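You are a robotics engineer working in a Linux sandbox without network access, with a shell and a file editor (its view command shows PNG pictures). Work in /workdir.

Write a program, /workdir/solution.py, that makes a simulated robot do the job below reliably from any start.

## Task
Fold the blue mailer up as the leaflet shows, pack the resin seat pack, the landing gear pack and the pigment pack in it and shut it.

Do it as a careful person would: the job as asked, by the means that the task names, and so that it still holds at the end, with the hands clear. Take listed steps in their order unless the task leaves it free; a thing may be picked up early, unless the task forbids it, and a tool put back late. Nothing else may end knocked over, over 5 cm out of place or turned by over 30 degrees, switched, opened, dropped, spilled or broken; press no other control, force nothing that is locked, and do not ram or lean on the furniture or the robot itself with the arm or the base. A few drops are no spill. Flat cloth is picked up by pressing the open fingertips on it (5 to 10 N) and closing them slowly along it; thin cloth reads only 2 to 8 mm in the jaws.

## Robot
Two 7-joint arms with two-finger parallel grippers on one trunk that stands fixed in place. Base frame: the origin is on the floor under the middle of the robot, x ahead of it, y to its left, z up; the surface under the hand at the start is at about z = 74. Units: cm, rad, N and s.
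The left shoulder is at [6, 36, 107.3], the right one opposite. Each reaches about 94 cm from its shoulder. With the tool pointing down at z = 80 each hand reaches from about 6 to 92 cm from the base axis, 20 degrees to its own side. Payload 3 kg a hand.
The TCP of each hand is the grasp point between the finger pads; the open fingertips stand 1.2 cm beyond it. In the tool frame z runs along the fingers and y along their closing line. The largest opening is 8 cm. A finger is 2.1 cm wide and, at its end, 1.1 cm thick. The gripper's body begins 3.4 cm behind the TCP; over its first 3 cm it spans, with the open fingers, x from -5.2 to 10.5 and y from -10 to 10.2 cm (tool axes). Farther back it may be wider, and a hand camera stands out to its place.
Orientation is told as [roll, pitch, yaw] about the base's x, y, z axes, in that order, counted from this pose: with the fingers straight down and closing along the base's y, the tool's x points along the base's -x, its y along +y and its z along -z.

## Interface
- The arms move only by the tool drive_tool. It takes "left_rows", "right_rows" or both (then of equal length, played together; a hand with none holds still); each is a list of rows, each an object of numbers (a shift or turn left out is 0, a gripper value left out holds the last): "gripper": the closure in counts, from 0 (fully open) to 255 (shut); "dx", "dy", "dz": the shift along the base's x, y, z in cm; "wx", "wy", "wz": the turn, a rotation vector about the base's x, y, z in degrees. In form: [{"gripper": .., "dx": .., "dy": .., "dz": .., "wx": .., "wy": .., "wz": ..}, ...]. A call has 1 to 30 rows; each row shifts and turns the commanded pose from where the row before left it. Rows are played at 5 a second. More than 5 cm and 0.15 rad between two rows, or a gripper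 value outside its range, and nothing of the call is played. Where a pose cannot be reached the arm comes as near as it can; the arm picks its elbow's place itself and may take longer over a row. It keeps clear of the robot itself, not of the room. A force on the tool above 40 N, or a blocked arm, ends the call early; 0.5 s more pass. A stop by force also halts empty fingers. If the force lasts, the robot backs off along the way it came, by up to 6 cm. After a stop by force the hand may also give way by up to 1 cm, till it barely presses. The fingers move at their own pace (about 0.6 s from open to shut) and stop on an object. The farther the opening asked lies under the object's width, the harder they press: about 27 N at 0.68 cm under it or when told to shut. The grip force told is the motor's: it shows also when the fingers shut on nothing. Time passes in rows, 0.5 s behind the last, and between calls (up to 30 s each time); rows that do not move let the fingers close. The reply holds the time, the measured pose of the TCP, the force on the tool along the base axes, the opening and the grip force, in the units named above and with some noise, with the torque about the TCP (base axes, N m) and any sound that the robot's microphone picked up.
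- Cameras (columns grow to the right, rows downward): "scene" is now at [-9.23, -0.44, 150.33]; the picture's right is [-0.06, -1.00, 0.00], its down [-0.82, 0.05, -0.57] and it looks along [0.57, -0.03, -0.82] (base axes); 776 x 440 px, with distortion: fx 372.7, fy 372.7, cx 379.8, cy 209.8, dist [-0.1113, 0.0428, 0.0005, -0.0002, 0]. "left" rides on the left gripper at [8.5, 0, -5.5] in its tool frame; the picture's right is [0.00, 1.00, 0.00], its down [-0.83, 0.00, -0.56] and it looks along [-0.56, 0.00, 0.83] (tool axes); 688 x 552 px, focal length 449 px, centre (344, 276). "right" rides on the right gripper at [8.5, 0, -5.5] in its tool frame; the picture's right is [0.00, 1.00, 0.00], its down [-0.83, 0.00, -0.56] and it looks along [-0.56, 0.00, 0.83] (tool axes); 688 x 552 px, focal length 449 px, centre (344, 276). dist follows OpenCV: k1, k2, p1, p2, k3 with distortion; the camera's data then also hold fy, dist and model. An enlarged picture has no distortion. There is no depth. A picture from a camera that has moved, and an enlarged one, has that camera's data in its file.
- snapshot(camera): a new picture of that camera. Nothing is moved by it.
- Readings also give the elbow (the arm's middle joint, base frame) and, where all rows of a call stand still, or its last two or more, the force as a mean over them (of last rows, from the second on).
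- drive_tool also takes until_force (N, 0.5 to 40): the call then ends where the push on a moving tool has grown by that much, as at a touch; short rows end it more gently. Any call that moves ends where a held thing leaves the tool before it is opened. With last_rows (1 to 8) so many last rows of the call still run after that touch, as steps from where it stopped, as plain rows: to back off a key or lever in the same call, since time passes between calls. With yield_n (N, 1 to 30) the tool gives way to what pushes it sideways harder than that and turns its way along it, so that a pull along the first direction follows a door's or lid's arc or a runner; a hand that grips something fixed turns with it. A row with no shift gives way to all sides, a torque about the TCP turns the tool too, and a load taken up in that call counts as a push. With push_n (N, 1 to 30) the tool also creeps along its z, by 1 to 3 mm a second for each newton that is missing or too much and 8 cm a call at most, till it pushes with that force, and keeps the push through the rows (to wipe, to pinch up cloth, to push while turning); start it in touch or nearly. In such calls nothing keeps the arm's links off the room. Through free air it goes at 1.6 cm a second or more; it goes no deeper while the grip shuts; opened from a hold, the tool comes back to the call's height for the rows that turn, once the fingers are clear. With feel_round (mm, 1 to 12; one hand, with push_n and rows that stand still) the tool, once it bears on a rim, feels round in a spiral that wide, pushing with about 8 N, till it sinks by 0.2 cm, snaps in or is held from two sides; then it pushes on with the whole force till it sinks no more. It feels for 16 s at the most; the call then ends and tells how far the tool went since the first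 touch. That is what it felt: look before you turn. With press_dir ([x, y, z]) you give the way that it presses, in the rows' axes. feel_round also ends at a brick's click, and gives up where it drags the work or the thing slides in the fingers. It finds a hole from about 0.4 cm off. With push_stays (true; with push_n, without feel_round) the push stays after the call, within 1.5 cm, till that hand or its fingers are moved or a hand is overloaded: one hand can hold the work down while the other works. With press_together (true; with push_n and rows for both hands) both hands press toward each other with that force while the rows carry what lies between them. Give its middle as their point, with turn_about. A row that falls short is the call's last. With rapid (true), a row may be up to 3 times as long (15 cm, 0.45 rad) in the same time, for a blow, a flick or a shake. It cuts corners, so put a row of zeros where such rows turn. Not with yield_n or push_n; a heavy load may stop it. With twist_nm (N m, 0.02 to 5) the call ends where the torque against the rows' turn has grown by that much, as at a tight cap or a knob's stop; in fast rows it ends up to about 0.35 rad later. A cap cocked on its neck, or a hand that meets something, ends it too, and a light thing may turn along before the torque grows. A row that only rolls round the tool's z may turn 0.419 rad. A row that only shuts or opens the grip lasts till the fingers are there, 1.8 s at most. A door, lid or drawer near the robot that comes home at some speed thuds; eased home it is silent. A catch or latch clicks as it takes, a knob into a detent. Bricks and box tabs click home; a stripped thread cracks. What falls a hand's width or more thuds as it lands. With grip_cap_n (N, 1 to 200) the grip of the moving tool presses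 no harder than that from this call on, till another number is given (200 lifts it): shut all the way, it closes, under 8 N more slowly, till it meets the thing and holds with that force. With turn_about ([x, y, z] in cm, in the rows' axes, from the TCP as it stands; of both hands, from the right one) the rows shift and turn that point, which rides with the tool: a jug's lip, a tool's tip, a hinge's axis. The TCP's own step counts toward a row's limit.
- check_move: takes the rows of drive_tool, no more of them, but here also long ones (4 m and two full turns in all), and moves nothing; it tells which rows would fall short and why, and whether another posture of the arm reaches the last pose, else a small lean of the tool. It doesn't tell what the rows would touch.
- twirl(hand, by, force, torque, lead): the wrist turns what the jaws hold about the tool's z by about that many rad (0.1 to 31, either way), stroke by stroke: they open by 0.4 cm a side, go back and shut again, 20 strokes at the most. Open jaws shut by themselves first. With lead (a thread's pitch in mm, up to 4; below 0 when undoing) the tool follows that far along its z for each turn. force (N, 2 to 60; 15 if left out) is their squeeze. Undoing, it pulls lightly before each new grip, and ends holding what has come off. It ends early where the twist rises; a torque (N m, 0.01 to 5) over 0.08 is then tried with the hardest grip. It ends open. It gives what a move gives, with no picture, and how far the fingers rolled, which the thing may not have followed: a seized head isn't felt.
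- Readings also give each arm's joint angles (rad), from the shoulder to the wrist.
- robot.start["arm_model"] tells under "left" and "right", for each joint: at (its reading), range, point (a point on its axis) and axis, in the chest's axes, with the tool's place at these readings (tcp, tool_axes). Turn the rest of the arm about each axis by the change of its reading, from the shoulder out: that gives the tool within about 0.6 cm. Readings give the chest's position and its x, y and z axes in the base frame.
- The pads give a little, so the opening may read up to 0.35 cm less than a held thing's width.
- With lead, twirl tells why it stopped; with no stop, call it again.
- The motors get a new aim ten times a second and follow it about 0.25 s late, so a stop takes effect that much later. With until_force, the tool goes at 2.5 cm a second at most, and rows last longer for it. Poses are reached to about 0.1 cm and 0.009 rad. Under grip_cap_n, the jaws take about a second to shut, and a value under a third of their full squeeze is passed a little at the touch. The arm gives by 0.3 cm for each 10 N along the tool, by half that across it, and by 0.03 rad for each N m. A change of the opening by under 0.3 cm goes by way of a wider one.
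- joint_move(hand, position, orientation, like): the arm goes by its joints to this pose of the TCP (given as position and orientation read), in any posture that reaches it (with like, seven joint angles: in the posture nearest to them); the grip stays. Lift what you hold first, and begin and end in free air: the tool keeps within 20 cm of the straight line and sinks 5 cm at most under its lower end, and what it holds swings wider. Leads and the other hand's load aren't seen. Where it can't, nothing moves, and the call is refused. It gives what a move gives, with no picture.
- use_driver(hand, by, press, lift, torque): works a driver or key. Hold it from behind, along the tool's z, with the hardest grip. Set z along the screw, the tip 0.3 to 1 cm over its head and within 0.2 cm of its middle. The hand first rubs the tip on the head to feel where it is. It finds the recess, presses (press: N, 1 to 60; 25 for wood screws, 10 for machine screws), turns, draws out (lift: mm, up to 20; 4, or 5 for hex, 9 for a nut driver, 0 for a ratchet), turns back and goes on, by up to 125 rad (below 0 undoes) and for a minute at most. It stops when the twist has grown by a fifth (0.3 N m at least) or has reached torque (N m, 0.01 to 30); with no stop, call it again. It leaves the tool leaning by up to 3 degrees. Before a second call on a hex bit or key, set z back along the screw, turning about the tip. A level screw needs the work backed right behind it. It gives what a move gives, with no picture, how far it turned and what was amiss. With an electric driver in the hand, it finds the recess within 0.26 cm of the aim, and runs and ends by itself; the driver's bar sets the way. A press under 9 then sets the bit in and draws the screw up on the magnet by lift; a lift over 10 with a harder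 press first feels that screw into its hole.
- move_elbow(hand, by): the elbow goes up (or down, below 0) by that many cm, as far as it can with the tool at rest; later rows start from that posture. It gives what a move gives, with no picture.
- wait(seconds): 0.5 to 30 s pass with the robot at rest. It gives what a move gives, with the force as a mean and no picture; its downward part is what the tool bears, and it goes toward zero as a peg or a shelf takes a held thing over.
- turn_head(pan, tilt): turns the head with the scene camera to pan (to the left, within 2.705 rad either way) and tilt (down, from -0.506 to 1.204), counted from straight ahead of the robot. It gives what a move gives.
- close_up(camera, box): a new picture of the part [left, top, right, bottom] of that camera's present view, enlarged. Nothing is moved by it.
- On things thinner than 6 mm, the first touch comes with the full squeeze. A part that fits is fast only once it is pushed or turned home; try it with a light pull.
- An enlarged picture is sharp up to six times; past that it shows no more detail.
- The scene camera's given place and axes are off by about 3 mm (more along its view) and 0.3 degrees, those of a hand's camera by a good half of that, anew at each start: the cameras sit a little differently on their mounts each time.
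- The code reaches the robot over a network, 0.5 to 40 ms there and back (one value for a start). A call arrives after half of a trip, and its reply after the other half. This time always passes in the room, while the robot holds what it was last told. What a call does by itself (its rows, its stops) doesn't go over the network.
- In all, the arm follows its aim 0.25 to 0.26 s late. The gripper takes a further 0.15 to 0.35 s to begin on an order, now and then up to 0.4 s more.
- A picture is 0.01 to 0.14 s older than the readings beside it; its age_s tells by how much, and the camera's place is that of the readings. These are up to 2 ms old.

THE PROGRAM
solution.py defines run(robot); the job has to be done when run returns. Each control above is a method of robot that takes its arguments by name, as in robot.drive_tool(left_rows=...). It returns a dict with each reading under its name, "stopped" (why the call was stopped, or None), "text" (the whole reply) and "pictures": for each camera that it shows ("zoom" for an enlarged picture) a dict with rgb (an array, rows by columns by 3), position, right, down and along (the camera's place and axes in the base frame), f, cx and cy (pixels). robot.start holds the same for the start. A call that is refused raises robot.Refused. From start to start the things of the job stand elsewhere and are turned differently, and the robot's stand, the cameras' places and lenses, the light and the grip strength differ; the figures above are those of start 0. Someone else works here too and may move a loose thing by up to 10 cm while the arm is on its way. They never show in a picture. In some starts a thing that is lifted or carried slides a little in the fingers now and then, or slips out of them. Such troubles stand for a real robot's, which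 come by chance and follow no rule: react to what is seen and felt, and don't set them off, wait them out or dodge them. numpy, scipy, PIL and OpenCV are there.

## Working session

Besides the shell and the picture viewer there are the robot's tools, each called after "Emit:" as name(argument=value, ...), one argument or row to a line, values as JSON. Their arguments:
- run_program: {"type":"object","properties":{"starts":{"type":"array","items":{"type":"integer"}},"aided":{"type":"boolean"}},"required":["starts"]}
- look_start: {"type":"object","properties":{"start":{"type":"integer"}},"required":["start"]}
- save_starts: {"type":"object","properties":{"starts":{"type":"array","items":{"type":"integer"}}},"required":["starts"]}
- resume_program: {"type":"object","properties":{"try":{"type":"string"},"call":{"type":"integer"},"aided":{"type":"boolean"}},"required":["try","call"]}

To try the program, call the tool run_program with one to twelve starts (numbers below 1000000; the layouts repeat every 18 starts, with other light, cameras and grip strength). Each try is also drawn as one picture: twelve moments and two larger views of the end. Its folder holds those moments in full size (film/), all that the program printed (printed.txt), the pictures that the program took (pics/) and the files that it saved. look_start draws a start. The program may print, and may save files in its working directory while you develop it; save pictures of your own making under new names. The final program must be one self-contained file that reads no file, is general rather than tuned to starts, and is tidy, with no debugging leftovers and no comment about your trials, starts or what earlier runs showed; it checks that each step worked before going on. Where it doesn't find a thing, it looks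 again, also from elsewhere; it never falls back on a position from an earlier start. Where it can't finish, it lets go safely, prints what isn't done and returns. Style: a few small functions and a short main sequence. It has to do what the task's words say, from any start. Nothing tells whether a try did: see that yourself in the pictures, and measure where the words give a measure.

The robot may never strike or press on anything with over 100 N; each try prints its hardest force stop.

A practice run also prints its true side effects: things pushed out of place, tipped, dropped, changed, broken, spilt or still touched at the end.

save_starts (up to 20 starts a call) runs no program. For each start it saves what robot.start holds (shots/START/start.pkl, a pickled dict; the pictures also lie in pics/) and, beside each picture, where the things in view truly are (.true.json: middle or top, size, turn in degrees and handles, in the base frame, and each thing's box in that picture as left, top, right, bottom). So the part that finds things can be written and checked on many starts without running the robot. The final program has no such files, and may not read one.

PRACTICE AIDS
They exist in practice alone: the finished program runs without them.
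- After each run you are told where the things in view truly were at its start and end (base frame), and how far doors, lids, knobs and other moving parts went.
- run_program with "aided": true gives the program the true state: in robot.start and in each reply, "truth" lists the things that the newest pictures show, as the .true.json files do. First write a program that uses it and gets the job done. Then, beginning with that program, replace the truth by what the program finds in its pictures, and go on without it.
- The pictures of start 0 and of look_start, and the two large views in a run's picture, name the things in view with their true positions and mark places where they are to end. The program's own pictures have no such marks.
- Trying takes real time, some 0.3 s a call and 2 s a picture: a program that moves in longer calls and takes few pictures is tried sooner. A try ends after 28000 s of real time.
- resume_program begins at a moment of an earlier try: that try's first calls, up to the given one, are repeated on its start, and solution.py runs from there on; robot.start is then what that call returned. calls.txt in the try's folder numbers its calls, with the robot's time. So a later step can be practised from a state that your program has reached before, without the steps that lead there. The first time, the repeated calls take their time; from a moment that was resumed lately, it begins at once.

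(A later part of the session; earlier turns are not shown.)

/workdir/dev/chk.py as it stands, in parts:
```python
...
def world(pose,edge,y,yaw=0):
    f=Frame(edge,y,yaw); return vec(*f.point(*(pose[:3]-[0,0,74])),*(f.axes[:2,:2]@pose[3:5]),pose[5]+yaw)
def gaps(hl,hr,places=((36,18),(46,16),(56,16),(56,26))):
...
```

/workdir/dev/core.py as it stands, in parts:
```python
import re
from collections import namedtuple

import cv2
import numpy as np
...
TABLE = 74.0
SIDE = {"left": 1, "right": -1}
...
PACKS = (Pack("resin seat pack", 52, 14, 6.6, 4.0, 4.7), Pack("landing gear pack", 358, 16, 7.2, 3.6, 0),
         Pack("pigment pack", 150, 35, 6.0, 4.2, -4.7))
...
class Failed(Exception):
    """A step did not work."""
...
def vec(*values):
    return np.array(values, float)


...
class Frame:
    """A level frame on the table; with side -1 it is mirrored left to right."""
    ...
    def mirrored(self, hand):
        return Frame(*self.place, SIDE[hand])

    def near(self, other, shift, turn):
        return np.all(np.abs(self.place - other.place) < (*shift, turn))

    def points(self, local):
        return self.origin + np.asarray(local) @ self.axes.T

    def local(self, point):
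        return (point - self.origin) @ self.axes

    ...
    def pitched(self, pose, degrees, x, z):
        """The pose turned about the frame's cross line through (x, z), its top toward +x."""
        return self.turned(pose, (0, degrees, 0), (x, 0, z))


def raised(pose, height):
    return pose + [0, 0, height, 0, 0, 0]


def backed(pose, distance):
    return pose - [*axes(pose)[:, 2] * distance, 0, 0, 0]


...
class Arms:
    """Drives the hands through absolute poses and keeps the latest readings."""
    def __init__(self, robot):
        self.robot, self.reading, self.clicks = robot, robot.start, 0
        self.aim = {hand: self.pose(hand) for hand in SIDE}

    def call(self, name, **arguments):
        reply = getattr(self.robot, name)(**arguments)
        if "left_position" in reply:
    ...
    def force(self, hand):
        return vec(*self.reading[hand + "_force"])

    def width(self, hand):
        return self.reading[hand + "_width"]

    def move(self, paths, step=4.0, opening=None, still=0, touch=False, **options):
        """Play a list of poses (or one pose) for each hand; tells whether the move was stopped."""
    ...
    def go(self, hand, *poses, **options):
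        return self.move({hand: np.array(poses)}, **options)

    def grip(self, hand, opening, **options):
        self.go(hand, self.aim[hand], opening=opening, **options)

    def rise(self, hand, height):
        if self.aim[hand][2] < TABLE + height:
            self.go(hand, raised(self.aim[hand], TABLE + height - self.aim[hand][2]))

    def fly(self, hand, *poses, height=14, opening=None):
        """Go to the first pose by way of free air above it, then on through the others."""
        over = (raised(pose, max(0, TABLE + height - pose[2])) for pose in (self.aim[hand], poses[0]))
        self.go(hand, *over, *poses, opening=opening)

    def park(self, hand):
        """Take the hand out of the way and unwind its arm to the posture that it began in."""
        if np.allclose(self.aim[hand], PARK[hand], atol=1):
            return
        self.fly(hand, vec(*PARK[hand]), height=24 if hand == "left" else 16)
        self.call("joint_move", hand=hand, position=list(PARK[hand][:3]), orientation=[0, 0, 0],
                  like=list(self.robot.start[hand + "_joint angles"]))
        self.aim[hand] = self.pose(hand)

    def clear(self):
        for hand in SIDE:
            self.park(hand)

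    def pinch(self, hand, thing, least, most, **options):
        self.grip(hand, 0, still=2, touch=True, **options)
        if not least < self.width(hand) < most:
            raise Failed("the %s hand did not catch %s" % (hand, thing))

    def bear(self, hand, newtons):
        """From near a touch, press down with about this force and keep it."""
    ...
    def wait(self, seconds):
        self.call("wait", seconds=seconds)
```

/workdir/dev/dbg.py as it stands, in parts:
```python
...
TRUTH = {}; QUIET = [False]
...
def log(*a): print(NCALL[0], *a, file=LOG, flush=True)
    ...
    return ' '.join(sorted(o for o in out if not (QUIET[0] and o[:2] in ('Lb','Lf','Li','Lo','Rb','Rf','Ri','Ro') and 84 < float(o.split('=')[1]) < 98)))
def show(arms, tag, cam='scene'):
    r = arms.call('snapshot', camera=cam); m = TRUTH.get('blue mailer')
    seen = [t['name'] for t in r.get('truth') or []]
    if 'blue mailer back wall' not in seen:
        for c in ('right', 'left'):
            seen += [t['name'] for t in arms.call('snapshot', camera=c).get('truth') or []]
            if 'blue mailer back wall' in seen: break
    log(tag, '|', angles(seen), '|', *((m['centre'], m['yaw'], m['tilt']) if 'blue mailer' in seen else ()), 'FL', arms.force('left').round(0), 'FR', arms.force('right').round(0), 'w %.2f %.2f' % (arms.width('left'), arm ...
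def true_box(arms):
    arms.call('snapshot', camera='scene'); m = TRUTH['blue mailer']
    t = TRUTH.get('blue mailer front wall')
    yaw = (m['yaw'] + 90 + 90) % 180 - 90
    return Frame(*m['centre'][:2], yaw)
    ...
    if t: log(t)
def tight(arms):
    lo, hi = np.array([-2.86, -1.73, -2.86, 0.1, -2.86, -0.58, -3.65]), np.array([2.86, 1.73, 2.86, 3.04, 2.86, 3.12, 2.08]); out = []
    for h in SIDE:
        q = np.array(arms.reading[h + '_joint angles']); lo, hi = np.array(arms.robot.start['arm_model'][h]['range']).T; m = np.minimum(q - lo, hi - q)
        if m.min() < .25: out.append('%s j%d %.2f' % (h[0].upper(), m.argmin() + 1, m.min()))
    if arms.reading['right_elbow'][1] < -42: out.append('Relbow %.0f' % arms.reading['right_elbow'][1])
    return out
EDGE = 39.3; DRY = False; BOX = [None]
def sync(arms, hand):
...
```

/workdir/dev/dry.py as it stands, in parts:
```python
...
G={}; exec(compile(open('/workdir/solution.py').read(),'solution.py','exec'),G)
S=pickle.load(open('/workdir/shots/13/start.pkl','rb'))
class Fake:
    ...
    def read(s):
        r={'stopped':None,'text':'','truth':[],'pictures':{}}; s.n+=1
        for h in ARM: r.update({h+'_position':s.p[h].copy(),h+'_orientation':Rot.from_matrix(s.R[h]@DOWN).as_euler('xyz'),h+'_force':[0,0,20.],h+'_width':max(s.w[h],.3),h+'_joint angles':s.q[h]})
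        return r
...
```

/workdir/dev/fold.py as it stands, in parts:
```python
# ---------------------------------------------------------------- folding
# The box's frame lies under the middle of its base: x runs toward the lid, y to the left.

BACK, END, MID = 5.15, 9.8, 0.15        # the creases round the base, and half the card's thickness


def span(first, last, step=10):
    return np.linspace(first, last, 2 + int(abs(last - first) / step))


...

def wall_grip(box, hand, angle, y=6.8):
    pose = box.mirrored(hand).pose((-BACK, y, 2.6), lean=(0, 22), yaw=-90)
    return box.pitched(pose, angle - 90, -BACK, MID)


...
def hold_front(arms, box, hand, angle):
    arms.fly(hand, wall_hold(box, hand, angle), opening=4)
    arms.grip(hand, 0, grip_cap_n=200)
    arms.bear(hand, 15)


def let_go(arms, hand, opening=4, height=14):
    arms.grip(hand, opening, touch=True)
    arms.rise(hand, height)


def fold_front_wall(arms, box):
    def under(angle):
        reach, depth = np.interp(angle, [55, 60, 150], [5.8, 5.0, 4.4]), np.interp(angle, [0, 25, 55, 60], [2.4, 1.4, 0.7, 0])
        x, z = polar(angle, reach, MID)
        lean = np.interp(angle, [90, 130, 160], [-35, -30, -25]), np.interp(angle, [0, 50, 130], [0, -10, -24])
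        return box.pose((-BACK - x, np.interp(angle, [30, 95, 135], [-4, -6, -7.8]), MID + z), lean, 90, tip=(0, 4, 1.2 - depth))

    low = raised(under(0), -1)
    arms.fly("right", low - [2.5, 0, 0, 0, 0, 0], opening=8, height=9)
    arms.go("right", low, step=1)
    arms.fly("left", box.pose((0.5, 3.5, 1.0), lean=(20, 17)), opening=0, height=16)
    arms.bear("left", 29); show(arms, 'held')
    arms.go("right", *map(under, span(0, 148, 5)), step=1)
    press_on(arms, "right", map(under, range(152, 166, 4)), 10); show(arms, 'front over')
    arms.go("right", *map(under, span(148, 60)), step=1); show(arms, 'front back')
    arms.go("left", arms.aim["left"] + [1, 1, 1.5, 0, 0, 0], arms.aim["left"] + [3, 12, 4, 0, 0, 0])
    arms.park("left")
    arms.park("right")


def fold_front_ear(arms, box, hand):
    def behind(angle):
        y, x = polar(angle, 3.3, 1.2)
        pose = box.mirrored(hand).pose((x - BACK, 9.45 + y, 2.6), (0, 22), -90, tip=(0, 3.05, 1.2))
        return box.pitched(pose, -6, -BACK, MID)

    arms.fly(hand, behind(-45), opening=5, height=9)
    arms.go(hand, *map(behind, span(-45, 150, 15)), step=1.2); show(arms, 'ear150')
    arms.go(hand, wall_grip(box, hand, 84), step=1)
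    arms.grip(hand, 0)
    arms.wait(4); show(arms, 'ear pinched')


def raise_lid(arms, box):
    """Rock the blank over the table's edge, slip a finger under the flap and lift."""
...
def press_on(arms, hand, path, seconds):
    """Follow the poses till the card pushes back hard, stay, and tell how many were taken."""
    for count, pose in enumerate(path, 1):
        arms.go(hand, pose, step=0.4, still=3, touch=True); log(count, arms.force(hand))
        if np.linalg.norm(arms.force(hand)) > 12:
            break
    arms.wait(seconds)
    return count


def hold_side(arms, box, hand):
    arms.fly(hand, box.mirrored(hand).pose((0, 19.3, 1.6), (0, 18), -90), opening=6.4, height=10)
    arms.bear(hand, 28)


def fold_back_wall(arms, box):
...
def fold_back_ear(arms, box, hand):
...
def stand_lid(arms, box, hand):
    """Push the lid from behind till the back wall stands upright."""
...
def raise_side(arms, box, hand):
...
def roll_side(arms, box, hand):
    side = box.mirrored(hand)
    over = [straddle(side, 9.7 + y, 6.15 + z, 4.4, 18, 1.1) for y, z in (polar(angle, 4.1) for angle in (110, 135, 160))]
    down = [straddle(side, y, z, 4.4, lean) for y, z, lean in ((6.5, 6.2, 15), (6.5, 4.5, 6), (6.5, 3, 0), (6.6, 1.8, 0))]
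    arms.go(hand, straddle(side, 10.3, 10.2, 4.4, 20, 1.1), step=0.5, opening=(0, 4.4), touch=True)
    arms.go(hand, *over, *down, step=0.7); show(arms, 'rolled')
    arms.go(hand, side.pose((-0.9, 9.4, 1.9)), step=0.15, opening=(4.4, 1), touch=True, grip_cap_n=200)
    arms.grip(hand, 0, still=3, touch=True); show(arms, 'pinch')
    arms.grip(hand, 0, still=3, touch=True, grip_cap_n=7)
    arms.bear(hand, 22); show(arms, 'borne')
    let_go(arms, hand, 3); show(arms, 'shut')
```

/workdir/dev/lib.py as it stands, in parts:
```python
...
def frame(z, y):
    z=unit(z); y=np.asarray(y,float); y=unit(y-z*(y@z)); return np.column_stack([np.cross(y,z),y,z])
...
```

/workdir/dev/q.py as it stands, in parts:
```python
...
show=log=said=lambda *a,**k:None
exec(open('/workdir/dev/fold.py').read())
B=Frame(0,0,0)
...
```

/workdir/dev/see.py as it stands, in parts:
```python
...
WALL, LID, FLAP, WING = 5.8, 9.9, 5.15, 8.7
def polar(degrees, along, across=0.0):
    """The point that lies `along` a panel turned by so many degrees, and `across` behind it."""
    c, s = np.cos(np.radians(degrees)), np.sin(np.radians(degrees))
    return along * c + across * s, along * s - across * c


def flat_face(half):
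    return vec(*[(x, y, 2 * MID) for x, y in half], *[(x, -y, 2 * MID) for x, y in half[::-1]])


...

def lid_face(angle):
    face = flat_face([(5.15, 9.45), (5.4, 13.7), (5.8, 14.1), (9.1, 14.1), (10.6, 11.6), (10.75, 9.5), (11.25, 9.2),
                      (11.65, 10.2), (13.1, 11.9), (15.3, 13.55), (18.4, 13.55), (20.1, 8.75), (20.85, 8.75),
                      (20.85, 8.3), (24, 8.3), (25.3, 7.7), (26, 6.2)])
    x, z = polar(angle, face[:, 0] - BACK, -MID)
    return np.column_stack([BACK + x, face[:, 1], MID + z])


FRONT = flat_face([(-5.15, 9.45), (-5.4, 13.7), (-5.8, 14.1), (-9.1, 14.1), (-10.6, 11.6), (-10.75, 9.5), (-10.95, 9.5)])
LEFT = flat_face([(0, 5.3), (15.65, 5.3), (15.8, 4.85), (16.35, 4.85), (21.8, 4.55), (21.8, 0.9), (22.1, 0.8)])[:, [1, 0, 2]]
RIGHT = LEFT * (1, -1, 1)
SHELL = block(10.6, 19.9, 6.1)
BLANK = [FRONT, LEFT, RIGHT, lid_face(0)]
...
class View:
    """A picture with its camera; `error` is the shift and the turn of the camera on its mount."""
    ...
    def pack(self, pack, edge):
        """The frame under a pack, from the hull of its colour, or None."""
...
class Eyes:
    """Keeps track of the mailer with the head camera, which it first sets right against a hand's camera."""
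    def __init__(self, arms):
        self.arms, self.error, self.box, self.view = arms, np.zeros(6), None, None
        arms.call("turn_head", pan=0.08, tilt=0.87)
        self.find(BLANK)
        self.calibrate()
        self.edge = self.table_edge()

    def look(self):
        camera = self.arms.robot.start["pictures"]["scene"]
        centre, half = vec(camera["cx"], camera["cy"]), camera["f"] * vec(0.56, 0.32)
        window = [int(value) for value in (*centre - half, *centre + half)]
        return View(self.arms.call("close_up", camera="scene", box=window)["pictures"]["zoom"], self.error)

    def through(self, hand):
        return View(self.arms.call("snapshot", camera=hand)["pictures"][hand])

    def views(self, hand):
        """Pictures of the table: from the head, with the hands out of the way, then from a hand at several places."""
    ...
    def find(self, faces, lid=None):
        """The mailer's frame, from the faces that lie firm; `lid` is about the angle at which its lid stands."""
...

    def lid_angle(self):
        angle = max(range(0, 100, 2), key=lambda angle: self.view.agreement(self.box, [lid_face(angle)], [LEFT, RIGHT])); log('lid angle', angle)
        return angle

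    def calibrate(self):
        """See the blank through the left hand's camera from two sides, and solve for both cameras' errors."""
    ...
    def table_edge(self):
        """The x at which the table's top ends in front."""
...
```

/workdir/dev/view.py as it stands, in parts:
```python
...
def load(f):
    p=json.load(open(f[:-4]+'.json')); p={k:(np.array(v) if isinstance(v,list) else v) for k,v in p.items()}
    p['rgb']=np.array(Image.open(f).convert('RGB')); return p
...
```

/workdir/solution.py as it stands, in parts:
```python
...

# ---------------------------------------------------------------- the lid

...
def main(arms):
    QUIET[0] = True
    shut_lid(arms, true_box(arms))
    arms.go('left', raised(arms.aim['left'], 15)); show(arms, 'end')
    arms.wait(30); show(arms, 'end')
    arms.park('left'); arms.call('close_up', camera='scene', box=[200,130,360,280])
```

```bash
cd /workdir; sed -n '/^def main/,$p' runs/080*/solution.py; cat runs/080*/log.txt; cat runs/082*/log.txt; sed -n '/^def fold_flap/,/^def wing_pose/p' runs/080*/solution.py; python3 - <<'E'
import json
for s in range(18):
    t=json.load(open(f'shots/{s}/pics/000_scene.true.json'))['things']
    d={x['name']:x for x in t}
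    m=d['blue mailer']; tr=d.get('spares tray')
    print(s,m['centre'][:2],(m['yaw']+180)%180-90,'tray',tr and (tr['centre'][:2],tr['yaw']),[ (d[n]['centre'][:2],d[n]['yaw']%180) for n in ('resin seat pack','landing gear pack','pigment pack') if n in d],[n for n in d if not n.startswith('blue') and 'pack' not in n and 'tray' not in n])
E
```

```text
def main(arms):
    QUIET[0] = True
    box = true_box(arms)
    arms.go('left', box.pose((-6, 14, 24), yaw=-90))
    arms.go('right', box.pose((-6, -18, 16), (0, -20), 45))
    hold_front(arms, box, 'right', 90)
    fold_flap(arms, box, 7)
    box = true_box(arms)
    arms.go('left', box.pose((4, 18, 26), (0, 20), 0))
    fold_wing(arms, box, 'left', 7)
    arms.grip('right', 4, touch=True); arms.go('right', backed(arms.aim['right'], 12)); arms.go('right', box.pose((-2, -24, 18), (0, -30), 0))
    box = true_box(arms)
    arms.go('left', box.pose((-5, 20, 16), (0, 30), 30))
    hold_wall(arms, box); show(arms, 'held')
    fold_wing(arms, box, 'right', 7)
    arms.go('right', box.pose((0, -26, 22), (0, -30), -30))
    let_go(arms, 'left', 3); arms.go('left', box.pose((-6, 10, 14), (0, 0), 0)); show(arms, 'lid ready')
    shut_lid(arms, true_box(arms))
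    arms.go('left', raised(arms.aim['left'], 15)); show(arms, 'end')
    arms.wait(30); show(arms, 'end')
11 over flap | B=83 F=90 Rt=86 | [49.2, 27.1, 74.2] -76.0 0 FL [0. 0. 1.] FR [-0.  0. 14.] w 4.98 0.27
14 flap bent | B=83 F=90 Rt=86 flap=32 | [49.3, 27.1, 74.1] -76.0 0 FL [-1.  1. 11.] FR [ 1.  1. 12.] w 0.24 0.27
16 opened | B=83 F=90 Rt=86 flap=21 lid=3 | [49.3, 27.1, 74.1] -76.0 0 FL [-0. -1.  5.] FR [ 0.  1. 13.] w 7.97 0.27
18 palm leant | B=83 F=90 Lt=85 Rt=86 flap=113 lid=-2 | [49.3, 27.1, 74.1] -76.0 0 FL [-2. -2.  2.] FR [ 0.  1. 14.] w 7.97 0.27
21 flap free | B=83 F=90 Rt=86 flap=65 | [49.3, 27.1, 74.2] -76.0 0 FL [ 0.  0. -0.] FR [ 0.  1. 13.] w 7.97 0.27
25 behind wing | B=83 F=90 Lt=85 Rt=86 | [49.3, 27.1, 74.2] -76.0 0 FL [ 0.  0. -1.] FR [-0.  1. 14.] w 0.00 0.27
29 wing 90 | B=87 F=90 Lt=85 Lw=89 Rt=86 flap=65 | [49.3, 27.1, 74.2] -76.0 1 FL [ 1.  3. -1.] FR [-1. -1. 14.] w 0.00 0.27
32 wing 135 | B=83 F=90 Lt=85 Lw=138 flap=65 lid=-3 | [49.4, 27.0, 74.2] -77.0 0 FL [-1.  1. -1.] FR [ 0.  1. 12.] w 4.17 0.27
36 wing pinched | B=84 F=90 Lt=85 Lw=172 flap=64 | [49.3, 27.0, 74.2] -76.0 0 FL [-1.  3.  0.] FR [-0. -2. 14.] w 0.62 0.27
39 wing free | B=83 F=90 Lt=85 Lw=100 flap=64 | [49.3, 27.0, 74.2] -76.0 0 FL [ 0. -0. -0.] FR [ 0. -2. 14.] w 5.01 0.27
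53 held | B=83 F=90 Lt=85 Lw=100 flap=64 | [49.4, 27.0, 74.1] -76.0 0 FL [-4.  0. 13.] FR [-1.  0. -1.] w 0.87 3.96
55 behind wing | B=83 F=90 Lt=85 Lw=100 Rt=86 | [49.5, 27.0, 74.2] -76.0 0 FL [ 1.  1. 11.] FR [-0. -1.  0.] w 0.87 0.01
59 wing 90 | F=90 Lt=86 Lw=101 Rt=86 Rw=86 flap=64 lid=2 | [49.4, 26.9, 74.4] -77.0 1 FL [-4.  2. 15.] FR [ 2. -2.  0.] w 0.87 0.01
63 wing 135 | B=83 F=90 Lt=86 Rt=86 Rw=136 flap=64 lid=-2 | [49.6, 27.1, 74.3] -75.0 1 FL [2. 0. 9.] FR [-1. -1.  1.] w 0.87 4.26
67 wing pinched | B=85 F=90 Lt=86 Rt=86 Rw=172 flap=64 lid=-2 | [49.4, 27.0, 74.2] -76.0 1 FL [-2.  1. 12.] FR [ 0. -1.  2.] w 0.87 0.62
70 wing free | B=85 F=90 Lt=86 Rt=86 Rw=100 flap=64 | [49.5, 27.0, 74.1] -76.0 0 FL [-2.  1. 14.] FR [-1.  0. -0.] w 0.87 4.93
75 lid ready | B=85 F=90 Lt=85 Rt=86 Rw=100 flap=64 | [49.5, 27.0, 74.1] -76.0 0 FL [ 0. -0.  1.] FR [-0.  0.  0.] w 2.99 4.93 L j4 0.21
78 over corner | B=85 F=90 Lt=85 Lw=100 Rt=86 Rw=100 flap=64 | [49.5, 27.0, 74.1] -76.0 0 FL [1. 0. 1.] FR [0. 0. 0.] w 2.99 4.93
80 at corner | B=85 F=90 Lt=85 Lw=100 Rt=86 Rw=100 flap=80 | [49.5, 27.0, 74.4] -76.0 2 FL [ 2.  4. 27.] FR [-0.  0.  1.] w 2.85 4.93
81 FAILED a move was stopped: stopped in row 3 (left hand): the force on the tool passed its limit at 48 N (the readings are from after the stop); the commanded pose is now the measured one
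81 ["left joints allow a turn about the tool's z of: [3.142, -3.316]", 'stops so far: 1, the hardest at 48 N', 'stopped in row 3 (left hand): the force on the tool passed its limit at 48 N (the readings are from after the stop); the commanded pose is now the measured one'] [-0.815, 0.56, 0.986, 2.0, -0.272, 1.283, -0.983] [0.642, 0.284, -0.101, 2.011, 0.75, 0.827, 0.318] [ 56.04  28.8   91.41  26.47   6.59 -75.77] [ 55.81   1.26  97.26   7.1  -29.17 -16.33] [ 0.8  0.4 -1.1] [ 0.2  0.3 -0.8]
3 over corner | B=85 Lt=85 Lw=100 Rt=86 Rw=100 flap=64 | [49.5, 27.0, 74.1] -76.0 0 FL [0. 0. 1.] FR [ 0.  0. -0.] w 4.38 4.95
5 on corner | B=85 F=90 Lt=85 Lw=100 Rt=86 Rw=100 flap=112 lid=3 | [49.5, 27.0, 74.4] -76.0 3 FL [-0.  1.  4.] FR [ 1. -1.  0.] w 4.44 4.95
7 lid 15 | B=91 F=90 Lt=85 Lw=100 Rt=86 Rw=100 flap=116 lid=11 | [49.4, 27.0, 74.1] -76.0 0 FL [0. 1. 3.] FR [-0.  1. -0.] w 4.47 4.95
9 lid 40 | B=91 F=90 Lt=85 Lw=100 Rt=86 Rw=100 flap=116 lid=34 | [49.4, 26.9, 74.1] -76.0 0 FL [-3.  2.  8.] FR [ 0. -1. -0.] w 4.60 4.95
11 lid 58 | B=91 F=90 Lt=85 Lw=100 Rt=86 Rw=100 flap=116 lid=52 | [49.5, 27.0, 74.1] -76.0 0 FL [-3.  1.  8.] FR [-0. -0. -0.] w 4.62 4.95
13 lid 66 | B=91 F=90 Lt=85 Lw=100 Rt=86 Rw=100 flap=116 lid=62 | [49.5, 27.1, 74.1] -76.0 0 FL [0. 0. 6.] FR [-0. -1. -0.] w 4.52 4.95
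15 lid 76 | B=91 F=90 Lt=85 Lw=100 Rt=86 Rw=100 flap=103 lid=72 | [49.7, 27.1, 74.1] -76.0 0 FL [-1. -0.  6.] FR [-0. -0.  1.] w 4.55 4.95
19 lid 87 | B=91 F=89 Lt=85 Lw=100 Rt=86 Rw=100 flap=95 lid=84 | [49.5, 27.0, 74.1] -76.0 0 FL [-1. -2.  4.] FR [ 0.  0. -1.] w 4.35 4.95
25 lid pressed | B=91 F=89 Lt=85 Lw=100 Rt=86 Rw=100 flap=88 lid=91 | [49.4, 27.0, 74.1] -76.0 0 FL [-2.  2.  9.] FR [ 0.  0. -1.] w 4.36 4.95
28 lifted | B=91 F=89 Lt=85 Lw=100 Rt=86 Rw=100 flap=88 lid=91 | [49.4, 27.0, 74.1] -76.0 0 FL [ 0. -0.  1.] FR [ 0. -1. -1.] w 4.41 4.95
30 end | B=91 F=89 Lt=85 Lw=100 Rt=86 Rw=100 flap=88 lid=91 | [49.4, 27.0, 74.1] -76.0 0 FL [ 1.  0. -1.] FR [ 0. -1.  1.] w 4.41 4.95
32 end | B=91 F=89 Lt=85 Lw=100 Rt=86 Rw=100 flap=88 lid=91 | [49.4, 27.0, 74.1] -76.0 0 FL [0. 0. 0.] FR [-0.  1. -1.] w 4.41 4.95
def fold_flap(arms, box, tilt):
    """Start the flap's crease between the fingers, buckle it under the palm and pinch it against the lid."""
    def palm(*place):
        return flap_pose(box, tilt, *place, tip=PALM)

    arms.fly("left", palm(0, FLAP + 6), palm(0, FLAP + 0.3), opening=5, height=28); show(arms, 'over flap')
    arms.grip("left", 0, grip_cap_n=200)
    arms.go("left", *(palm(0, FLAP, lean) for lean in span(0, 32)), step=1); show(arms, 'flap bent')
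    arms.grip("left", 8, touch=True); show(arms, 'opened')
    arms.go("left", palm(2.4, 4.0), palm(2.4, 0.7), palm(2.4, 0.7, 28), step=0.8); show(arms, 'palm leant')
    arms.wait(4)
    arms.go("left", palm(2.4, 0.7), palm(2.4, 10), step=2); show(arms, 'flap free')


def wing_pose(box, hand, tilt, ahead, out, opening):
0 [44.9, 16.3] -22.0 tray ([42.4, -20.7], -33.0) [([46.3, -14.7], 144.0), ([42.4, -20.7], 147.0), ([38.5, -26.7], 150.0)] []
1 [59.6, 5.2] -16.0 tray ([66.0, -28.9], 2.0) [([65.7, -21.7], 179.0), ([66.0, -28.9], 2.0), ([66.2, -36.1], 5.0)] []
2 [57.6, 18.6] 30.0 tray ([70.5, -16.7], -22.0) [([73.2, -10.0], 155.0), ([70.5, -16.7], 158.0), ([67.9, -23.3], 161.0)] []
3 [40.3, 23.2] -11.0 tray ([45.8, -24.6], 15.0) [([43.9, -17.6], 12.0), ([45.8, -24.6], 15.0), ([47.6, -31.6], 18.0)] []
4 [63.5, 23.1] -25.0 tray ([72.8, -22.6], -18.0) [([75.0, -15.7], 159.0), ([72.8, -22.6], 162.0), ([70.5, -29.4], 165.0)] []
5 [61.9, 19.2] 23.0 tray ([73.9, -16.6], 1.0) [([73.8, -9.4], 178.0), ([73.9, -16.6], 1.0), ([73.9, -23.8], 4.0)] []
6 [53.0, 13.5] -8.0 tray None [([50.9, -25.8], 133.0), ([55.9, -20.6], 136.0), ([60.9, -15.4], 139.0)] []
7 [54.1, 9.5] 58.0 tray None [([49.3, -18.5], 43.0), ([54.4, -23.5], 46.0), ([59.6, -28.6], 49.0)] []
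8 [61.4, 19.6] -12.0 tray None [([60.3, -16.3], 57.0), ([66.6, -19.9], 60.0), ([72.8, -23.6], 63.0)] []
9 [60.5, 18.5] -27.0 tray ([56.1, -26.2], 147.0) [([52.2, -32.2], 144.0), ([56.1, -26.2], 147.0), ([60.0, -20.1], 150.0)] []
10 [53.7, 10.1] 14.0 tray None [([72.4, -33.8], 21.0), ([69.5, -27.3], 24.0), ([66.5, -20.7], 27.0)] []
11 [62.0, 11.0] 20.0 tray ([63.2, -30.9], 119.0) [([57.0, -34.4], 116.0), ([63.2, -30.9], 119.0), ([69.5, -27.3], 122.0)] []
12 [48.0, 9.7] 29.0 tray None [([45.6, -30.0], 118.0), ([51.8, -26.2], 121.0), ([58.0, -22.5], 124.0)] []
13 [53.3, 16.5] 7.0 tray ([52.7, -25.3], 172.0) [([51.8, -32.4], 169.0), ([52.7, -25.3], 172.0), ([53.7, -18.2], 175.0)] []
14 [55.0, 15.7] 36.0 tray ([56.0, -27.3], 158.0) [([53.3, -33.9], 155.0), ([56.0, -27.3], 158.0), ([58.7, -20.6], 161.0)] []
15 [62.5, 12.3] 3.0 tray ([63.5, -23.9], 97.0) [([56.3, -24.8], 94.0), ([63.5, -23.9], 97.0), ([70.6, -23.0], 100.0)] []
16 [64.8, 13.0] 37.0 tray ([67.3, -17.7], 68.0) [([60.7, -15.0], 65.0), ([67.3, -17.7], 68.0), ([74.0, -20.4], 71.0)] []
17 [59.2, 12.8] 29.0 tray ([64.3, -24.3], 142.0) [([59.9, -29.9], 139.0), ([64.3, -24.3], 142.0), ([68.8, -18.6], 145.0)] []
```

View /workdir/start0/pics/000_scene.png

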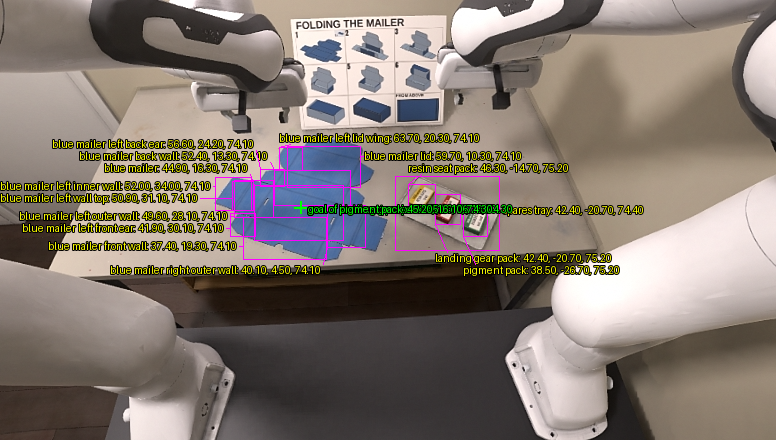

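```bash
cd /workdir; python3 - <<'E'
import re
f=open('dev/fold.py').read()
f=f.replace('''# The box's frame lies under the middle of its base: x runs toward the lid, y to the left.

BACK, END, MID = 5.15, 9.8, 0.15        # the creases round the base, and half the card's thickness

''','')
f=re.sub(r'def polar.*?\n\n\n','',f,count=1,flags=re.S)
f=f[:f.index('# ---------------------------------------------------------------- the lid')].rstrip()+'\n'
f='\n\n'+f
f=f.replace('''    arms.grip(hand, 0, grip_cap_n=200)
    arms.bear(hand, 15)''','''    arms.pinch(hand, "the front wall", 0.15, 0.5, grip_cap_n=200)
    arms.bear(hand, 15)''')
f=f.replace('''    arms.grip(hand, 0)
    arms.wait(4); show(arms, 'ear pinched')''','''    arms.pinch(hand, "the front ear", 0.48, 1.0, grip_cap_n=200)
    arms.wait(4); show(arms, 'ear pinched')
    let_go(arms, hand, 5)''')
f=f.replace('''    arms.park("left")
    arms.park("right")
''','')
f=f.replace('''    arms.grip(hand, 0, still=3, touch=True); show(arms, 'pinch')
    arms.grip(hand, 0, still=3, touch=True, grip_cap_n=7)
    arms.bear(hand, 22); show(arms, 'borne')
    let_go(arms, hand, 3); show(arms, 'shut')
''','''    arms.pinch(hand, "the side wall", 0.6, 1.3); show(arms, 'pinch')
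    clicks = arms.clicks
    arms.grip(hand, 0, still=3, touch=True, grip_cap_n=7)
    for newtons in (22, 30):
        if arms.clicks == clicks:
            arms.bear(hand, newtons); show(arms, 'borne')
    let_go(arms, hand, 3); show(arms, 'shut')
    if arms.clicks == clicks:
        raise Failed("the %s wall's tab did not click into its slot" % hand)
''')
f=f.replace('''    """Follow the poses till the card pushes back hard, stay, and tell how many were taken."""
    for count, pose in enumerate(path, 1):
        arms.go(hand, pose, step=0.4, still=3, touch=True); log(count, arms.force(hand))''','''    """Follow the poses till the card pushes back hard, and stay till the crease has set."""
    for pose in path:
        arms.go(hand, pose, step=0.4, still=3, touch=True); log(arms.force(hand))''').replace("    return count\n","")
open('dev/fold.py','w').write(f)
E
cat > dev/lid.py <<'E'


# ---------------------------------------------------------------- the lid

LID_HINGE = WALL + MID
TILT = 7        # of the open lid, back from upright


def fold_flap(arms, box):
    """Start the flap's crease between the fingers, then buckle it under the palm, leaving it springy."""
    def palm(ahead, up, lean=0):
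        pose = box.pose((BACK - ahead, 4, LID_HINGE + LID + up), yaw=-90, tip=(0, 0, -3.74))
        return box.pitched(box.pitched(pose, -lean, BACK, LID_HINGE + LID), TILT, BACK, MID)

    arms.fly("left", palm(0, FLAP + 6), palm(0, FLAP + 0.3), opening=5, height=28); show(arms, 'over flap')
    arms.pinch("left", "the flap", 0.12, 0.5, grip_cap_n=200)
    arms.go("left", *(palm(0, FLAP, lean) for lean in span(0, 32)), step=1); show(arms, 'flap bent')
    arms.grip("left", 8, touch=True); show(arms, 'opened')
    arms.go("left", palm(2.4, 4.0), palm(2.4, 0.7), palm(2.4, 0.7, 28), step=0.8); show(arms, 'palm leant')
    arms.wait(4)
    arms.go("left", palm(2.4, 0.7), palm(2.4, 10), step=2); show(arms, 'flap free')


def fold_wing(arms, box, hand):
    """Push the wing round with shut fingers, then pinch it against the lid."""
    def at(ahead, out, opening):
        pose = box.mirrored(hand).pose((BACK - ahead, WING + out, 10.8), (0, 72), 90, tip=(0, opening / 2, 1.2))
        return box.pitched(pose, TILT, BACK, MID)

    arms.fly(hand, at(-3.2, 8, 0), at(-3.2, 3.2, 0), opening=0, height=26); show(arms, 'behind wing')
    arms.go(hand, at(0.5, 3.4, 0), at(2.4, 2.2, 0), at(2.7, 0.3, 0), step=1); show(arms, 'wing 90')
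    arms.go(hand, at(2.7, 0.3, 4.2), step=0.4, opening=(0, 4.2), touch=True)
    arms.go(hand, at(2.3, -2.6, 4.2), step=1); show(arms, 'wing 135')
    arms.go(hand, at(0.8, -3.1, 1), step=0.15, opening=(4.2, 1), touch=True)
    arms.pinch(hand, "the lid's wing", 0.45, 1.0, grip_cap_n=200)
    arms.wait(3); show(arms, 'wing pinched')
    arms.grip(hand, 5, touch=True)
    arms.go(hand, at(3.4, -1, 5), at(3.4, 5, 5), step=1.5); show(arms, 'wing free')


def hold_wall(arms, box):
    arms.fly("left", box.pose((-3.2, 9.45, 4), (-10, 0)), opening=3, height=12)
    arms.pinch("left", "the side wall", 0.6, 1.3, grip_cap_n=200)
    arms.bear("left", 12)


def tuck_lid(arms, box):
    """Take the corner of lid and flap between the fingertips, steer the flap in behind the front wall and press."""
    def corner(angle):
        keys = [-7, 15, 40, 58, 66, 76, 82, 90]
        x, z = polar(90 + angle, LID - np.interp(angle, keys, [3.4, 3.6, 4.1, 4.6, 4.6, 4.5, 4.0, 4.0]), MID)
        point = BACK + np.interp(angle, [-7, 5], [0.7, 0]) + x, 0, LID_HINGE + z
        return box.pose(point, (np.interp(angle, keys, [31, 12, -3, -9, -14, -5, 4, 6]), 0), -90, tip=(0, 2.2, 1.2))

    arms.fly("left", raised(backed(corner(-TILT), 4), 2.2), opening=4.4, height=24); show(arms, 'over corner')
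    arms.go("left", *map(corner, span(-TILT, 58, 4)), step=0.5); show(arms, 'lid 58')
    arms.go("left", *map(corner, span(58, 87, 4)), step=0.5); show(arms, 'lid 87')
    arms.bear("left", 10); show(arms, 'lid pressed')
    arms.wait(10)
    arms.go("left", raised(arms.aim["left"], 3), step=0.5); show(arms, 'lifted')
E
cat > dev/main.py <<'E'


# ---------------------------------------------------------------- moving things

def slide(arms, box, goal, right):
    """Shift the flat blank with a fingertip in a notch at either end, behind it or (right = -1) across a diagonal."""
    def tips(frame, gap, height):
        return {hand: frame.mirrored(hand).pose((sign * (6.35 + gap), 15.6, height))
                for hand, sign in (("left", 1), ("right", right))}

    def play(*places, **options):
        arms.move({hand: [tips(*place)[hand] for place in places] for hand in SIDE}, **options)

    play((box, 0.3, 16), (box, 0.3, 0.7), opening=0)
    play((box, 0.3, -0.05), step=0.09, still=3); show(arms, 'tips down')
    if max(arms.force(hand)[2] for hand in SIDE) > 8:
        raise Failed("a fingertip came down on the card")
    turn = goal.yaw - box.yaw
    play(*((Frame(*box.place + share * (goal.place - box.place)), 0.3 * (right < 0), -0.05)
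           for share in np.linspace(0, 1, 2 + int(abs(turn) / 6))[1:]), step=0.7); show(arms, 'slid')
    play((goal, 0.3, 1), (goal, 0.3, 16))


def carry(arms, eyes, goal, hand, faces, lid, wall):
    """Draw the mailer over the table by its front wall, which stands at the angle `wall`, till it is at the goal."""
    for _ in range(3):
        box = eyes.find(faces, lid)
        if box.near(goal, (1, 1.5), 3):
            return box
        arms.fly(hand, wall_grip(box, hand, wall, 5, 3.6), opening=5)
        arms.pinch(hand, "the front wall", 0.15, 0.5, grip_cap_n=200)
        arms.go(hand, *(raised(wall_grip(frame, hand, wall, 5, 3.6), 0.4) for frame in (box, goal)),
                wall_grip(goal, hand, wall, 5, 3.6), step=1.2)
        let_go(arms, hand); show(arms, 'carried')
        eyes.box = goal
    raise Failed("the mailer does not come to its place")


def pick(arms, eyes, pack):
    """Look at the pack from close by, and take it across its width."""
    place = eyes.find_pack(pack)
    for _ in range(4):
        arms.fly("right", place.pose((-1, 0, 9)), opening=pack.width + 2, height=12)
        place, before = eyes.pack_in(eyes.through("right"), pack) or eyes.find_pack(pack), place; log('pack', place.place, before.place, vs_pack(pack, place))
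        if np.linalg.norm(place.origin - before.origin) < 1.5:
            break
    arms.fly("right", place.pose((-1.1, 0, 3)), height=8)
    arms.go("right", place.pose((-1.1, 0, 0.9)), step=0.7)
    arms.pinch("right", "the " + pack.name, pack.width - 0.6, pack.width + 0.4, grip_cap_n=25); show(arms, 'picked')


def stow(arms, box, pack):
    """Lay the held pack into its place, leaning the hand away from the nearer side wall."""
    def at(height):
        return box.pose((-0.7, pack.place, height), (0, -12 * np.sign(pack.place)))

    arms.fly("right", at(9.5), height=9.5); show(arms, 'over box')
    if arms.width("right") < pack.width - 1:
        raise Failed("the %s slipped out" % pack.name)
    arms.go("right", at(2), step=0.8); show(arms, 'in box')
    arms.grip("right", pack.width + 0.6, still=2, touch=True)
    arms.go("right", at(9.5), step=1.5); show(arms, 'stowed')


# ---------------------------------------------------------------- the job's steps

def bring_to_edge(arms, eyes):
    goal = Frame(eyes.edge + 6, 21, 0)
    for _ in range(6):
        box = eyes.find(BLANK)
        if box.near(goal, (0.35, 2.5), 2):
            return
        lined_up = box.place[0] > goal.place[0] and box.near(goal, (8, 2), 8)
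        eyes.box = Frame(goal.place[0], box.place[1], 0) if lined_up else Frame(*goal.place + (3.5, 0, 0))
        slide(arms, box, eyes.box, 1 if lined_up else -1)
    raise Failed("the blank does not come to the table's edge")


def start_lid(arms, eyes):
    bring_to_edge(arms, eyes)
    raise_lid(arms, eyes.box)
    eyes.find([FRONT, LEFT, RIGHT], 46)
    if eyes.lid_angle() < 34:
        raise Failed("the lid stayed down")


def stand_front(arms, eyes):
    fold_front_wall(arms, eyes.find([FRONT, LEFT, RIGHT], 46))


def stand_back(arms, eyes):
    box = carry(arms, eyes, Frame(max(49, eyes.edge + 8), 27, 14), "right", [LEFT, RIGHT, STANDING], 46, 84)
    hold_side(arms, box, "right")
    fold_back_wall(arms, box)
    fold_back_ear(arms, box, "left")
    arms.rise("right", 10)


def form_left(arms, eyes):
    box = eyes.find([LEFT, RIGHT, STANDING], 68)
    hold_front(arms, box, "right", 86)
    fold_front_ear(arms, box, "left")
    arms.go("left", box.pose((0, 26, 20)))
    stand_lid(arms, box, "left")
    raise_side(arms, box, "left")
    arms.go("right", box.pitched(arms.aim["right"], 4, -BACK, MID), step=1)
    roll_side(arms, box, "left")
    let_go(arms, "right")


def form_right(arms, eyes):
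    box = eyes.find([*SHELL, RIGHT], 84)
    hold_front(arms, box, "left", 90)
    fold_back_ear(arms, box, "right")
    fold_front_ear(arms, box, "right")
    raise_side(arms, box, "right")
    roll_side(arms, box, "right")
    let_go(arms, "left"); show(arms, 'formed')


def put_in(arms, eyes, pack):
    box = carry(arms, eyes, Frame(max(45, eyes.edge + 8), 17, 0), "left", SHELL, 84, 90)
    place = eyes.pack_in(eyes.view, pack)
    if place and not inside(box, place) or not eyes.sees_packed(pack):
        pick(arms, eyes, pack)
        stow(arms, box, pack)
        if not eyes.sees_packed(pack):
            raise Failed("the %s is not in the mailer" % pack.name)


def fold_flap_and_left_wing(arms, eyes):
    box = eyes.find(SHELL, 84)
    hold_front(arms, box, "right", 90)
    fold_flap(arms, box)
    arms.go("left", box.pose((4, 18, 26), (0, 20)))
    fold_wing(arms, box, "left")
    arms.grip("right", 4, touch=True)
    arms.go("right", backed(arms.aim["right"], 12))


def fold_right_wing(arms, eyes):
    box = eyes.find(SHELL, 84)
    arms.go("left", box.pose((-5, 20, 16)))
    hold_wall(arms, box)
    fold_wing(arms, box, "right")
    arms.go("right", box.pose((0, -26, 22), (0, -30), -30))
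    let_go(arms, "left", 3)


def shut(arms, eyes):
    tuck_lid(arms, eyes.find(SHELL, 84))
    if not eyes.sees_shut():
        raise Failed("the lid did not stay shut")
    arms.clear()


def recover(arms):
    """Set down a pack that is held, let go, and back out along the fingers."""
    if arms.width("right") > 3 and arms.reading["right_gripper_force"] > 5:
        arms.go("right", raised(arms.aim["right"], TABLE + 2 - arms.aim["right"][2]), touch=True, until_force=4)
    for hand in SIDE:
        arms.grip(hand, arms.width(hand) + 1.5, touch=True, grip_cap_n=200)
    for hand in SIDE:
        if arms.aim[hand][2] < TABLE + 22:
            arms.go(hand, backed(arms.aim[hand], 9), step=1.5, touch=True)


def attempt(arms, eyes, step, *things):
    for _ in range(3):
        try:
            step(arms, eyes, *things)
            return True
        except (Failed, arms.robot.Refused) as trouble:
            print("Trouble:", trouble); log('TROUBLE', trouble); show(arms, 'trouble'); halt()
            with suppress(Failed, arms.robot.Refused):
                recover(arms)
    return False


def run(robot):
    arms = Arms(robot)
    eyes = Eyes(arms)
    steps = [("find the mailer", lambda arms, eyes: eyes.begin()),
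             ("raise the lid", start_lid),
             ("fold the front wall", stand_front),
             ("fold the back wall", stand_back),
             ("form the left side", form_left),
             ("form the right side", form_right),
             *(("pack the " + pack.name, put_in, pack) for pack in PACKS),
             ("fold the flap and the left wing", fold_flap_and_left_wing),
             ("fold the right wing", fold_right_wing),
             ("shut the lid", shut)]; steps = pick_steps(arms, eyes, steps)
    for done, (name, *step) in enumerate(steps):
        log('STEP', name, state(arms, eyes))
        if not attempt(arms, eyes, *step):
            print("Not done:", ", ".join(name for name, *_ in steps[done:]))
            with suppress(Failed, robot.Refused):
                arms.clear()
            return
    print("The mailer is folded, packed and shut.")
E
python3 - <<'E'
s=open('/workdir/dev/see.py').read()
s=s.replace('''def lid_face(angle):
    face = flat_face([(5.15, 9.45), (5.4, 13.7), (5.8, 14.1), (9.1, 14.1), (10.6, 11.6), (10.75, 9.5), (11.25, 9.2),
                      (11.65, 10.2), (13.1, 11.9), (15.3, 13.55), (18.4, 13.55), (20.1, 8.75), (20.85, 8.75),
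                      (20.85, 8.3), (24, 8.3), (25.3, 7.7), (26, 6.2)])
    x, z = polar(angle, face[:, 0] - BACK, -MID)
    return np.column_stack([BACK + x, face[:, 1], MID + z])


FRONT = flat_face([(-5.15, 9.45), (-5.4, 13.7), (-5.8, 14.1), (-9.1, 14.1), (-10.6, 11.6), (-10.75, 9.5), (-10.95, 9.5)])
''','''def wall_face(angle, rest):
    """The back wall with its ears and with what lies beyond, raised by the angle."""
    face = flat_face([(5.15, 9.45), (5.4, 13.7), (5.8, 14.1), (9.1, 14.1), (10.6, 11.6), (10.75, 9.5), *rest])
    x, z = polar(angle, face[:, 0] - BACK, -MID)
    return np.column_stack([BACK + x, face[:, 1], MID + z])


def lid_face(angle):
    return wall_face(angle, [(11.25, 9.2), (11.65, 10.2), (13.1, 11.9), (15.3, 13.55), (18.4, 13.55), (20.1, 8.75),
                             (20.85, 8.75), (20.85, 8.3), (24, 8.3), (25.3, 7.7), (26, 6.2)])


def inside(box, place):
    return np.all(np.abs(box.local(place.origin)) < (3.6, 7.4, 1))


FRONT, STANDING = (wall_face(angle, [(10.95, 9.5)]) * (-1, 1, 1) for angle in (0, 85))
''')
s=s.replace('''        self.arms, self.error, self.box, self.view = arms, np.zeros(6), None, None
        arms.call("turn_head", pan=0.08, tilt=0.87)
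        self.find(BLANK)
        self.calibrate()
        self.edge = self.table_edge()

    def look(self):
        camera = self.arms.robot.start["pictures"]["scene"]
        centre, half = vec(camera["cx"], camera["cy"]), camera["f"] * vec(0.56, 0.32)
        window = [int(value) for value in (*centre - half, *centre + half)]
        return View(self.arms.call("close_up", camera="scene", box=window)["pictures"]["zoom"], self.error)
''','''        self.arms, self.error, self.box, self.view, self.edge, self.window = arms, np.zeros(6), None, None, None, None

    def begin(self):
        camera = self.arms.robot.start["pictures"]["scene"]
        centre, half = vec(camera["cx"], camera["cy"]), camera["f"] * vec(0.56, 0.32)
        self.window = [int(value) for value in (*centre - half, *centre + half)]
        self.arms.call("turn_head", pan=0.08, tilt=0.87)
        self.find(BLANK)
        self.calibrate()
        self.edge = self.table_edge()

    def look(self):
        return View(self.arms.call("close_up", camera="scene", box=self.window)["pictures"]["zoom"], self.error)
''')
s=s.replace('''    def lid_angle(self):''','''    def pack_in(self, view, pack):
        return view.pack(pack, self.edge)

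    def find_pack(self, pack):
        for view in self.views("right"):
            place = self.pack_in(view, pack)
            if place:
                return place
        raise Failed("the %s is not seen" % pack.name)

    def sees_packed(self, pack):
        self.arms.fly("right", self.box.pose((-1.5, 0, 14)), height=12)
        place = self.pack_in(self.through("right"), pack); log('packed?', place and self.box.local(place.origin))
        return place is not None and inside(self.box, place)

    def sees_shut(self):
        """From the side, nothing blue may stand above the walls or before the front one."""
        self.arms.fly("left", self.box.pose((0, 24, 10), (0, 35), -90), opening=8)
        view = self.through("left")
        gaps = view.gaps(self.box.points([(-4, -8.5, 7.3), (-6.6, 8, 4), (0, 9.9, 3)])); log('shut?', gaps)
        return min(gaps[:2]) > 0 > gaps[2]

    def lid_angle(self):''')
open('/workdir/dev/see.py','w').write(s)
c=open('/workdir/dev/core.py').read()
c=c.replace("from collections import namedtuple\n","from collections import namedtuple\nfrom contextlib import suppress\n")
c=c.replace('''        self.aim = {hand: self.pose(hand) for hand in SIDE}

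    def call''','''        self.aim = {hand: self.pose(hand) for hand in SIDE}
        self.posture = {hand: list(robot.start[hand + "_joint angles"]) for hand in SIDE}

    def call''').replace('''orientation=[0, 0, 0],
                  like=list(self.robot.start[hand + "_joint angles"]))''','''orientation=[0, 0, 0], like=self.posture[hand])''')
open('/workdir/dev/core.py','w').write(c)
f=open('/workdir/dev/fold.py').read()
f=f.replace('''def wall_grip(box, hand, angle, y=6.8):
    pose = box.mirrored(hand).pose((-BACK, y, 2.6), lean=(0, 22), yaw=-90)''','''def wall_grip(box, hand, angle, y=6.8, z=2.6):
    pose = box.mirrored(hand).pose((-BACK, y, z), lean=(0, 22), yaw=-90)''')
open('/workdir/dev/fold.py','w').write(f)
d=open('/workdir/dev/dbg.py').read()
d=d[:d.index('def true_box')]+d[d.index('def tight'):d.index('EDGE = 39.3')]
d=d.replace("def show(arms, tag, cam='scene'):\n","def show(arms, tag, cam='scene'):\n    if not SHOW[0]: return log(tag, 'FL', arms.force('left').round(0), 'FR', arms.force('right').round(0), 'w %.2f %.2f' % (arms.width('left'), arms.width('right')), *tight(arms))\n")
d=d.replace("lo, hi = np.array(arms.robot.start['arm_model'][h]['range']).T; m","lo, hi = np.array(RANGE[h]).T; m")
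import pickle
S=pickle.load(open('/workdir/shots/13/start.pkl','rb'))
d+="RANGE = %r\n"%{h:[[round(float(v),2) for v in r] for r in S['arm_model'][h]['range']] for h in ('left','right')}
d+='''SHOW = [True]; HALT = [True]; FIRST, LAST, STATE = 0, 99, None
class Halt(BaseException): pass
def halt():
    if HALT[0]: raise Halt()
def vs_truth(box):
    m = TRUTH.get('blue mailer')
    if not m: return ''
    return 'err', vec(*box.place[:2] - m['centre'][:2], (box.yaw - m['yaw'] - 90 + 90) % 180 - 90)
def vs_pack(pack, place):
    m = TRUTH.get(pack.name)
    return m and ('err', vec(*place.place[:2] - m['centre'][:2], (place.yaw - m['yaw'] + 90) % 180 - 90))
def state(arms, eyes):
    return repr([eyes.error.round(3).tolist(), eyes.box and eyes.box.place.round(2).tolist(), eyes.edge and round(float(eyes.edge), 2), eyes.window, arms.posture]) if SHOW[0] else ''
def pick_steps(arms, eyes, steps):
    if STATE:
        e, b, eyes.edge, eyes.window, arms.posture = STATE
        eyes.error, eyes.box = vec(*e), Frame(*b)
    return steps[FIRST:LAST]
_run = run
def run(robot):
    try: _run(robot)
    except Halt: pass
'''
open('/workdir/dev/dbg.py','w').write(d)
E
grep -n "\.point(" dev/chk.py dev/geo.py dev/dry.py dev/q.py; sed -i 's/f\.point(\*(pose\[:3\]-\[0,0,74\]))/f.points(pose[:3]-[0,0,74])/' dev/chk.py
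cat > dev/b.sh <<'E'
#!/bin/bash
# build with overrides: b.sh "python lines"
cd /workdir; cat dev/core.py dev/see.py dev/fold.py dev/lid.py dev/main.py dev/dbg.py > solution.py; echo "$1" >> solution.py; python3 -m py_compile solution.py
E
chmod +x dev/b.sh; dev/b.sh ""; cat dev/geo.py | sed -n 1,200p | grep -n "def cloud" -A32
```

```text
dev/chk.py:40:    f=Frame(edge,y,yaw); return vec(*f.point(*(pose[:3]-[0,0,74])),*(f.axes[:2,:2]@pose[3:5]),pose[5]+yaw)
36:def cloud(ang):
37-    out={}
38-    for k in PAN: R,t=xf(k,ang); out[k]=PTS[k]@R.T+t
39-    return out
40-def box(x,y,z): return np.array([(a,b,c) for a in x for b in y for c in z],float)
41-def ring(r,z,c=(0,0)): return np.array([(c[0]+r*np.cos(a),c[1]+r*np.sin(a),z) for a in np.arange(12)*np.pi/6])
42-_cam=box((-1.4,1.4),(-1.4,1.4),(-1.4,1.4))@RY(-34).T+A(9.0,0,-6.4)
43-FIX={'body':np.vstack([box((-2,2),(-9.6,9.7),(-3.4,)),box((-3.3,3.3),(-10.1,10.2),(-4.0,-10)),box((-5.2,5.2),(-6.5,6.5),(-5.0,-10))]),
44- 'cam':_cam,
45- 'stalk':np.vstack([box((2.8,),(-.5,.5),(-9.8,-8.8)),box((8.3,),(-.5,.5),(-7.9,-6.9))]),
46- 'link7':np.vstack([ring(4.5,-10.6),ring(4.5,-17),ring(2.3,-10.6,(4.6,4.6)),ring(2.3,-13.5,(4.6,4.6))]),
47- 'link6':np.vstack([ring(4.8,-16),ring(4.8,-29)])}
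48-class Part:
49-    def __init__(s,v):
50-        h=ConvexHull(v); s.v=v[h.vertices]; s.eq=np.unique(h.equations.round(5),axis=0); s.tri=v[h.simplices]
51-        e={tuple(sorted((a,b))) for t in h.simplices for a,b in zip(t,np.roll(t,1))}
52-        s.pts=np.vstack([np.linspace(v[a],v[b],int(np.linalg.norm(v[a]-v[b])/1.0)+2) for a,b in e])
53-        s.pts=np.unique((s.pts/.25).round()*.25,axis=0) if len(s.pts)>200 else s.pts
54-    def d(s,P): return (P@s.eq[:,:3].T+s.eq[:,3]).max(1)
55-FIXP={k:Part(v) for k,v in FIX.items()}
56-_F={}
57-def parts(w):
58-    w=round(w,1)
59-    if w not in _F:
60-        f=np.vstack([box((-.87,.87),(0,1.1),(1.2,)),box((-1.05,1.05),(0,2.55),(-3.4,-2.2))])+A(0,w/2,0)
61-        _F[w]=dict(FIXP,fp=Part(f),fm=Part(f*A(1,-1,1)))
62-    return _F[w]
63-def clear(p,R,w,cl,skip=()):
64-    """{(part,panel):distance}"""
65-    out={}
66-    for k,P in cl.items():
67-        Q=(P-p)@R
68-        for n,part in parts(w).items():Traceback (most recent call last):
  File "<stdin>", line 9, in <module>
ValueError: substring not found
```

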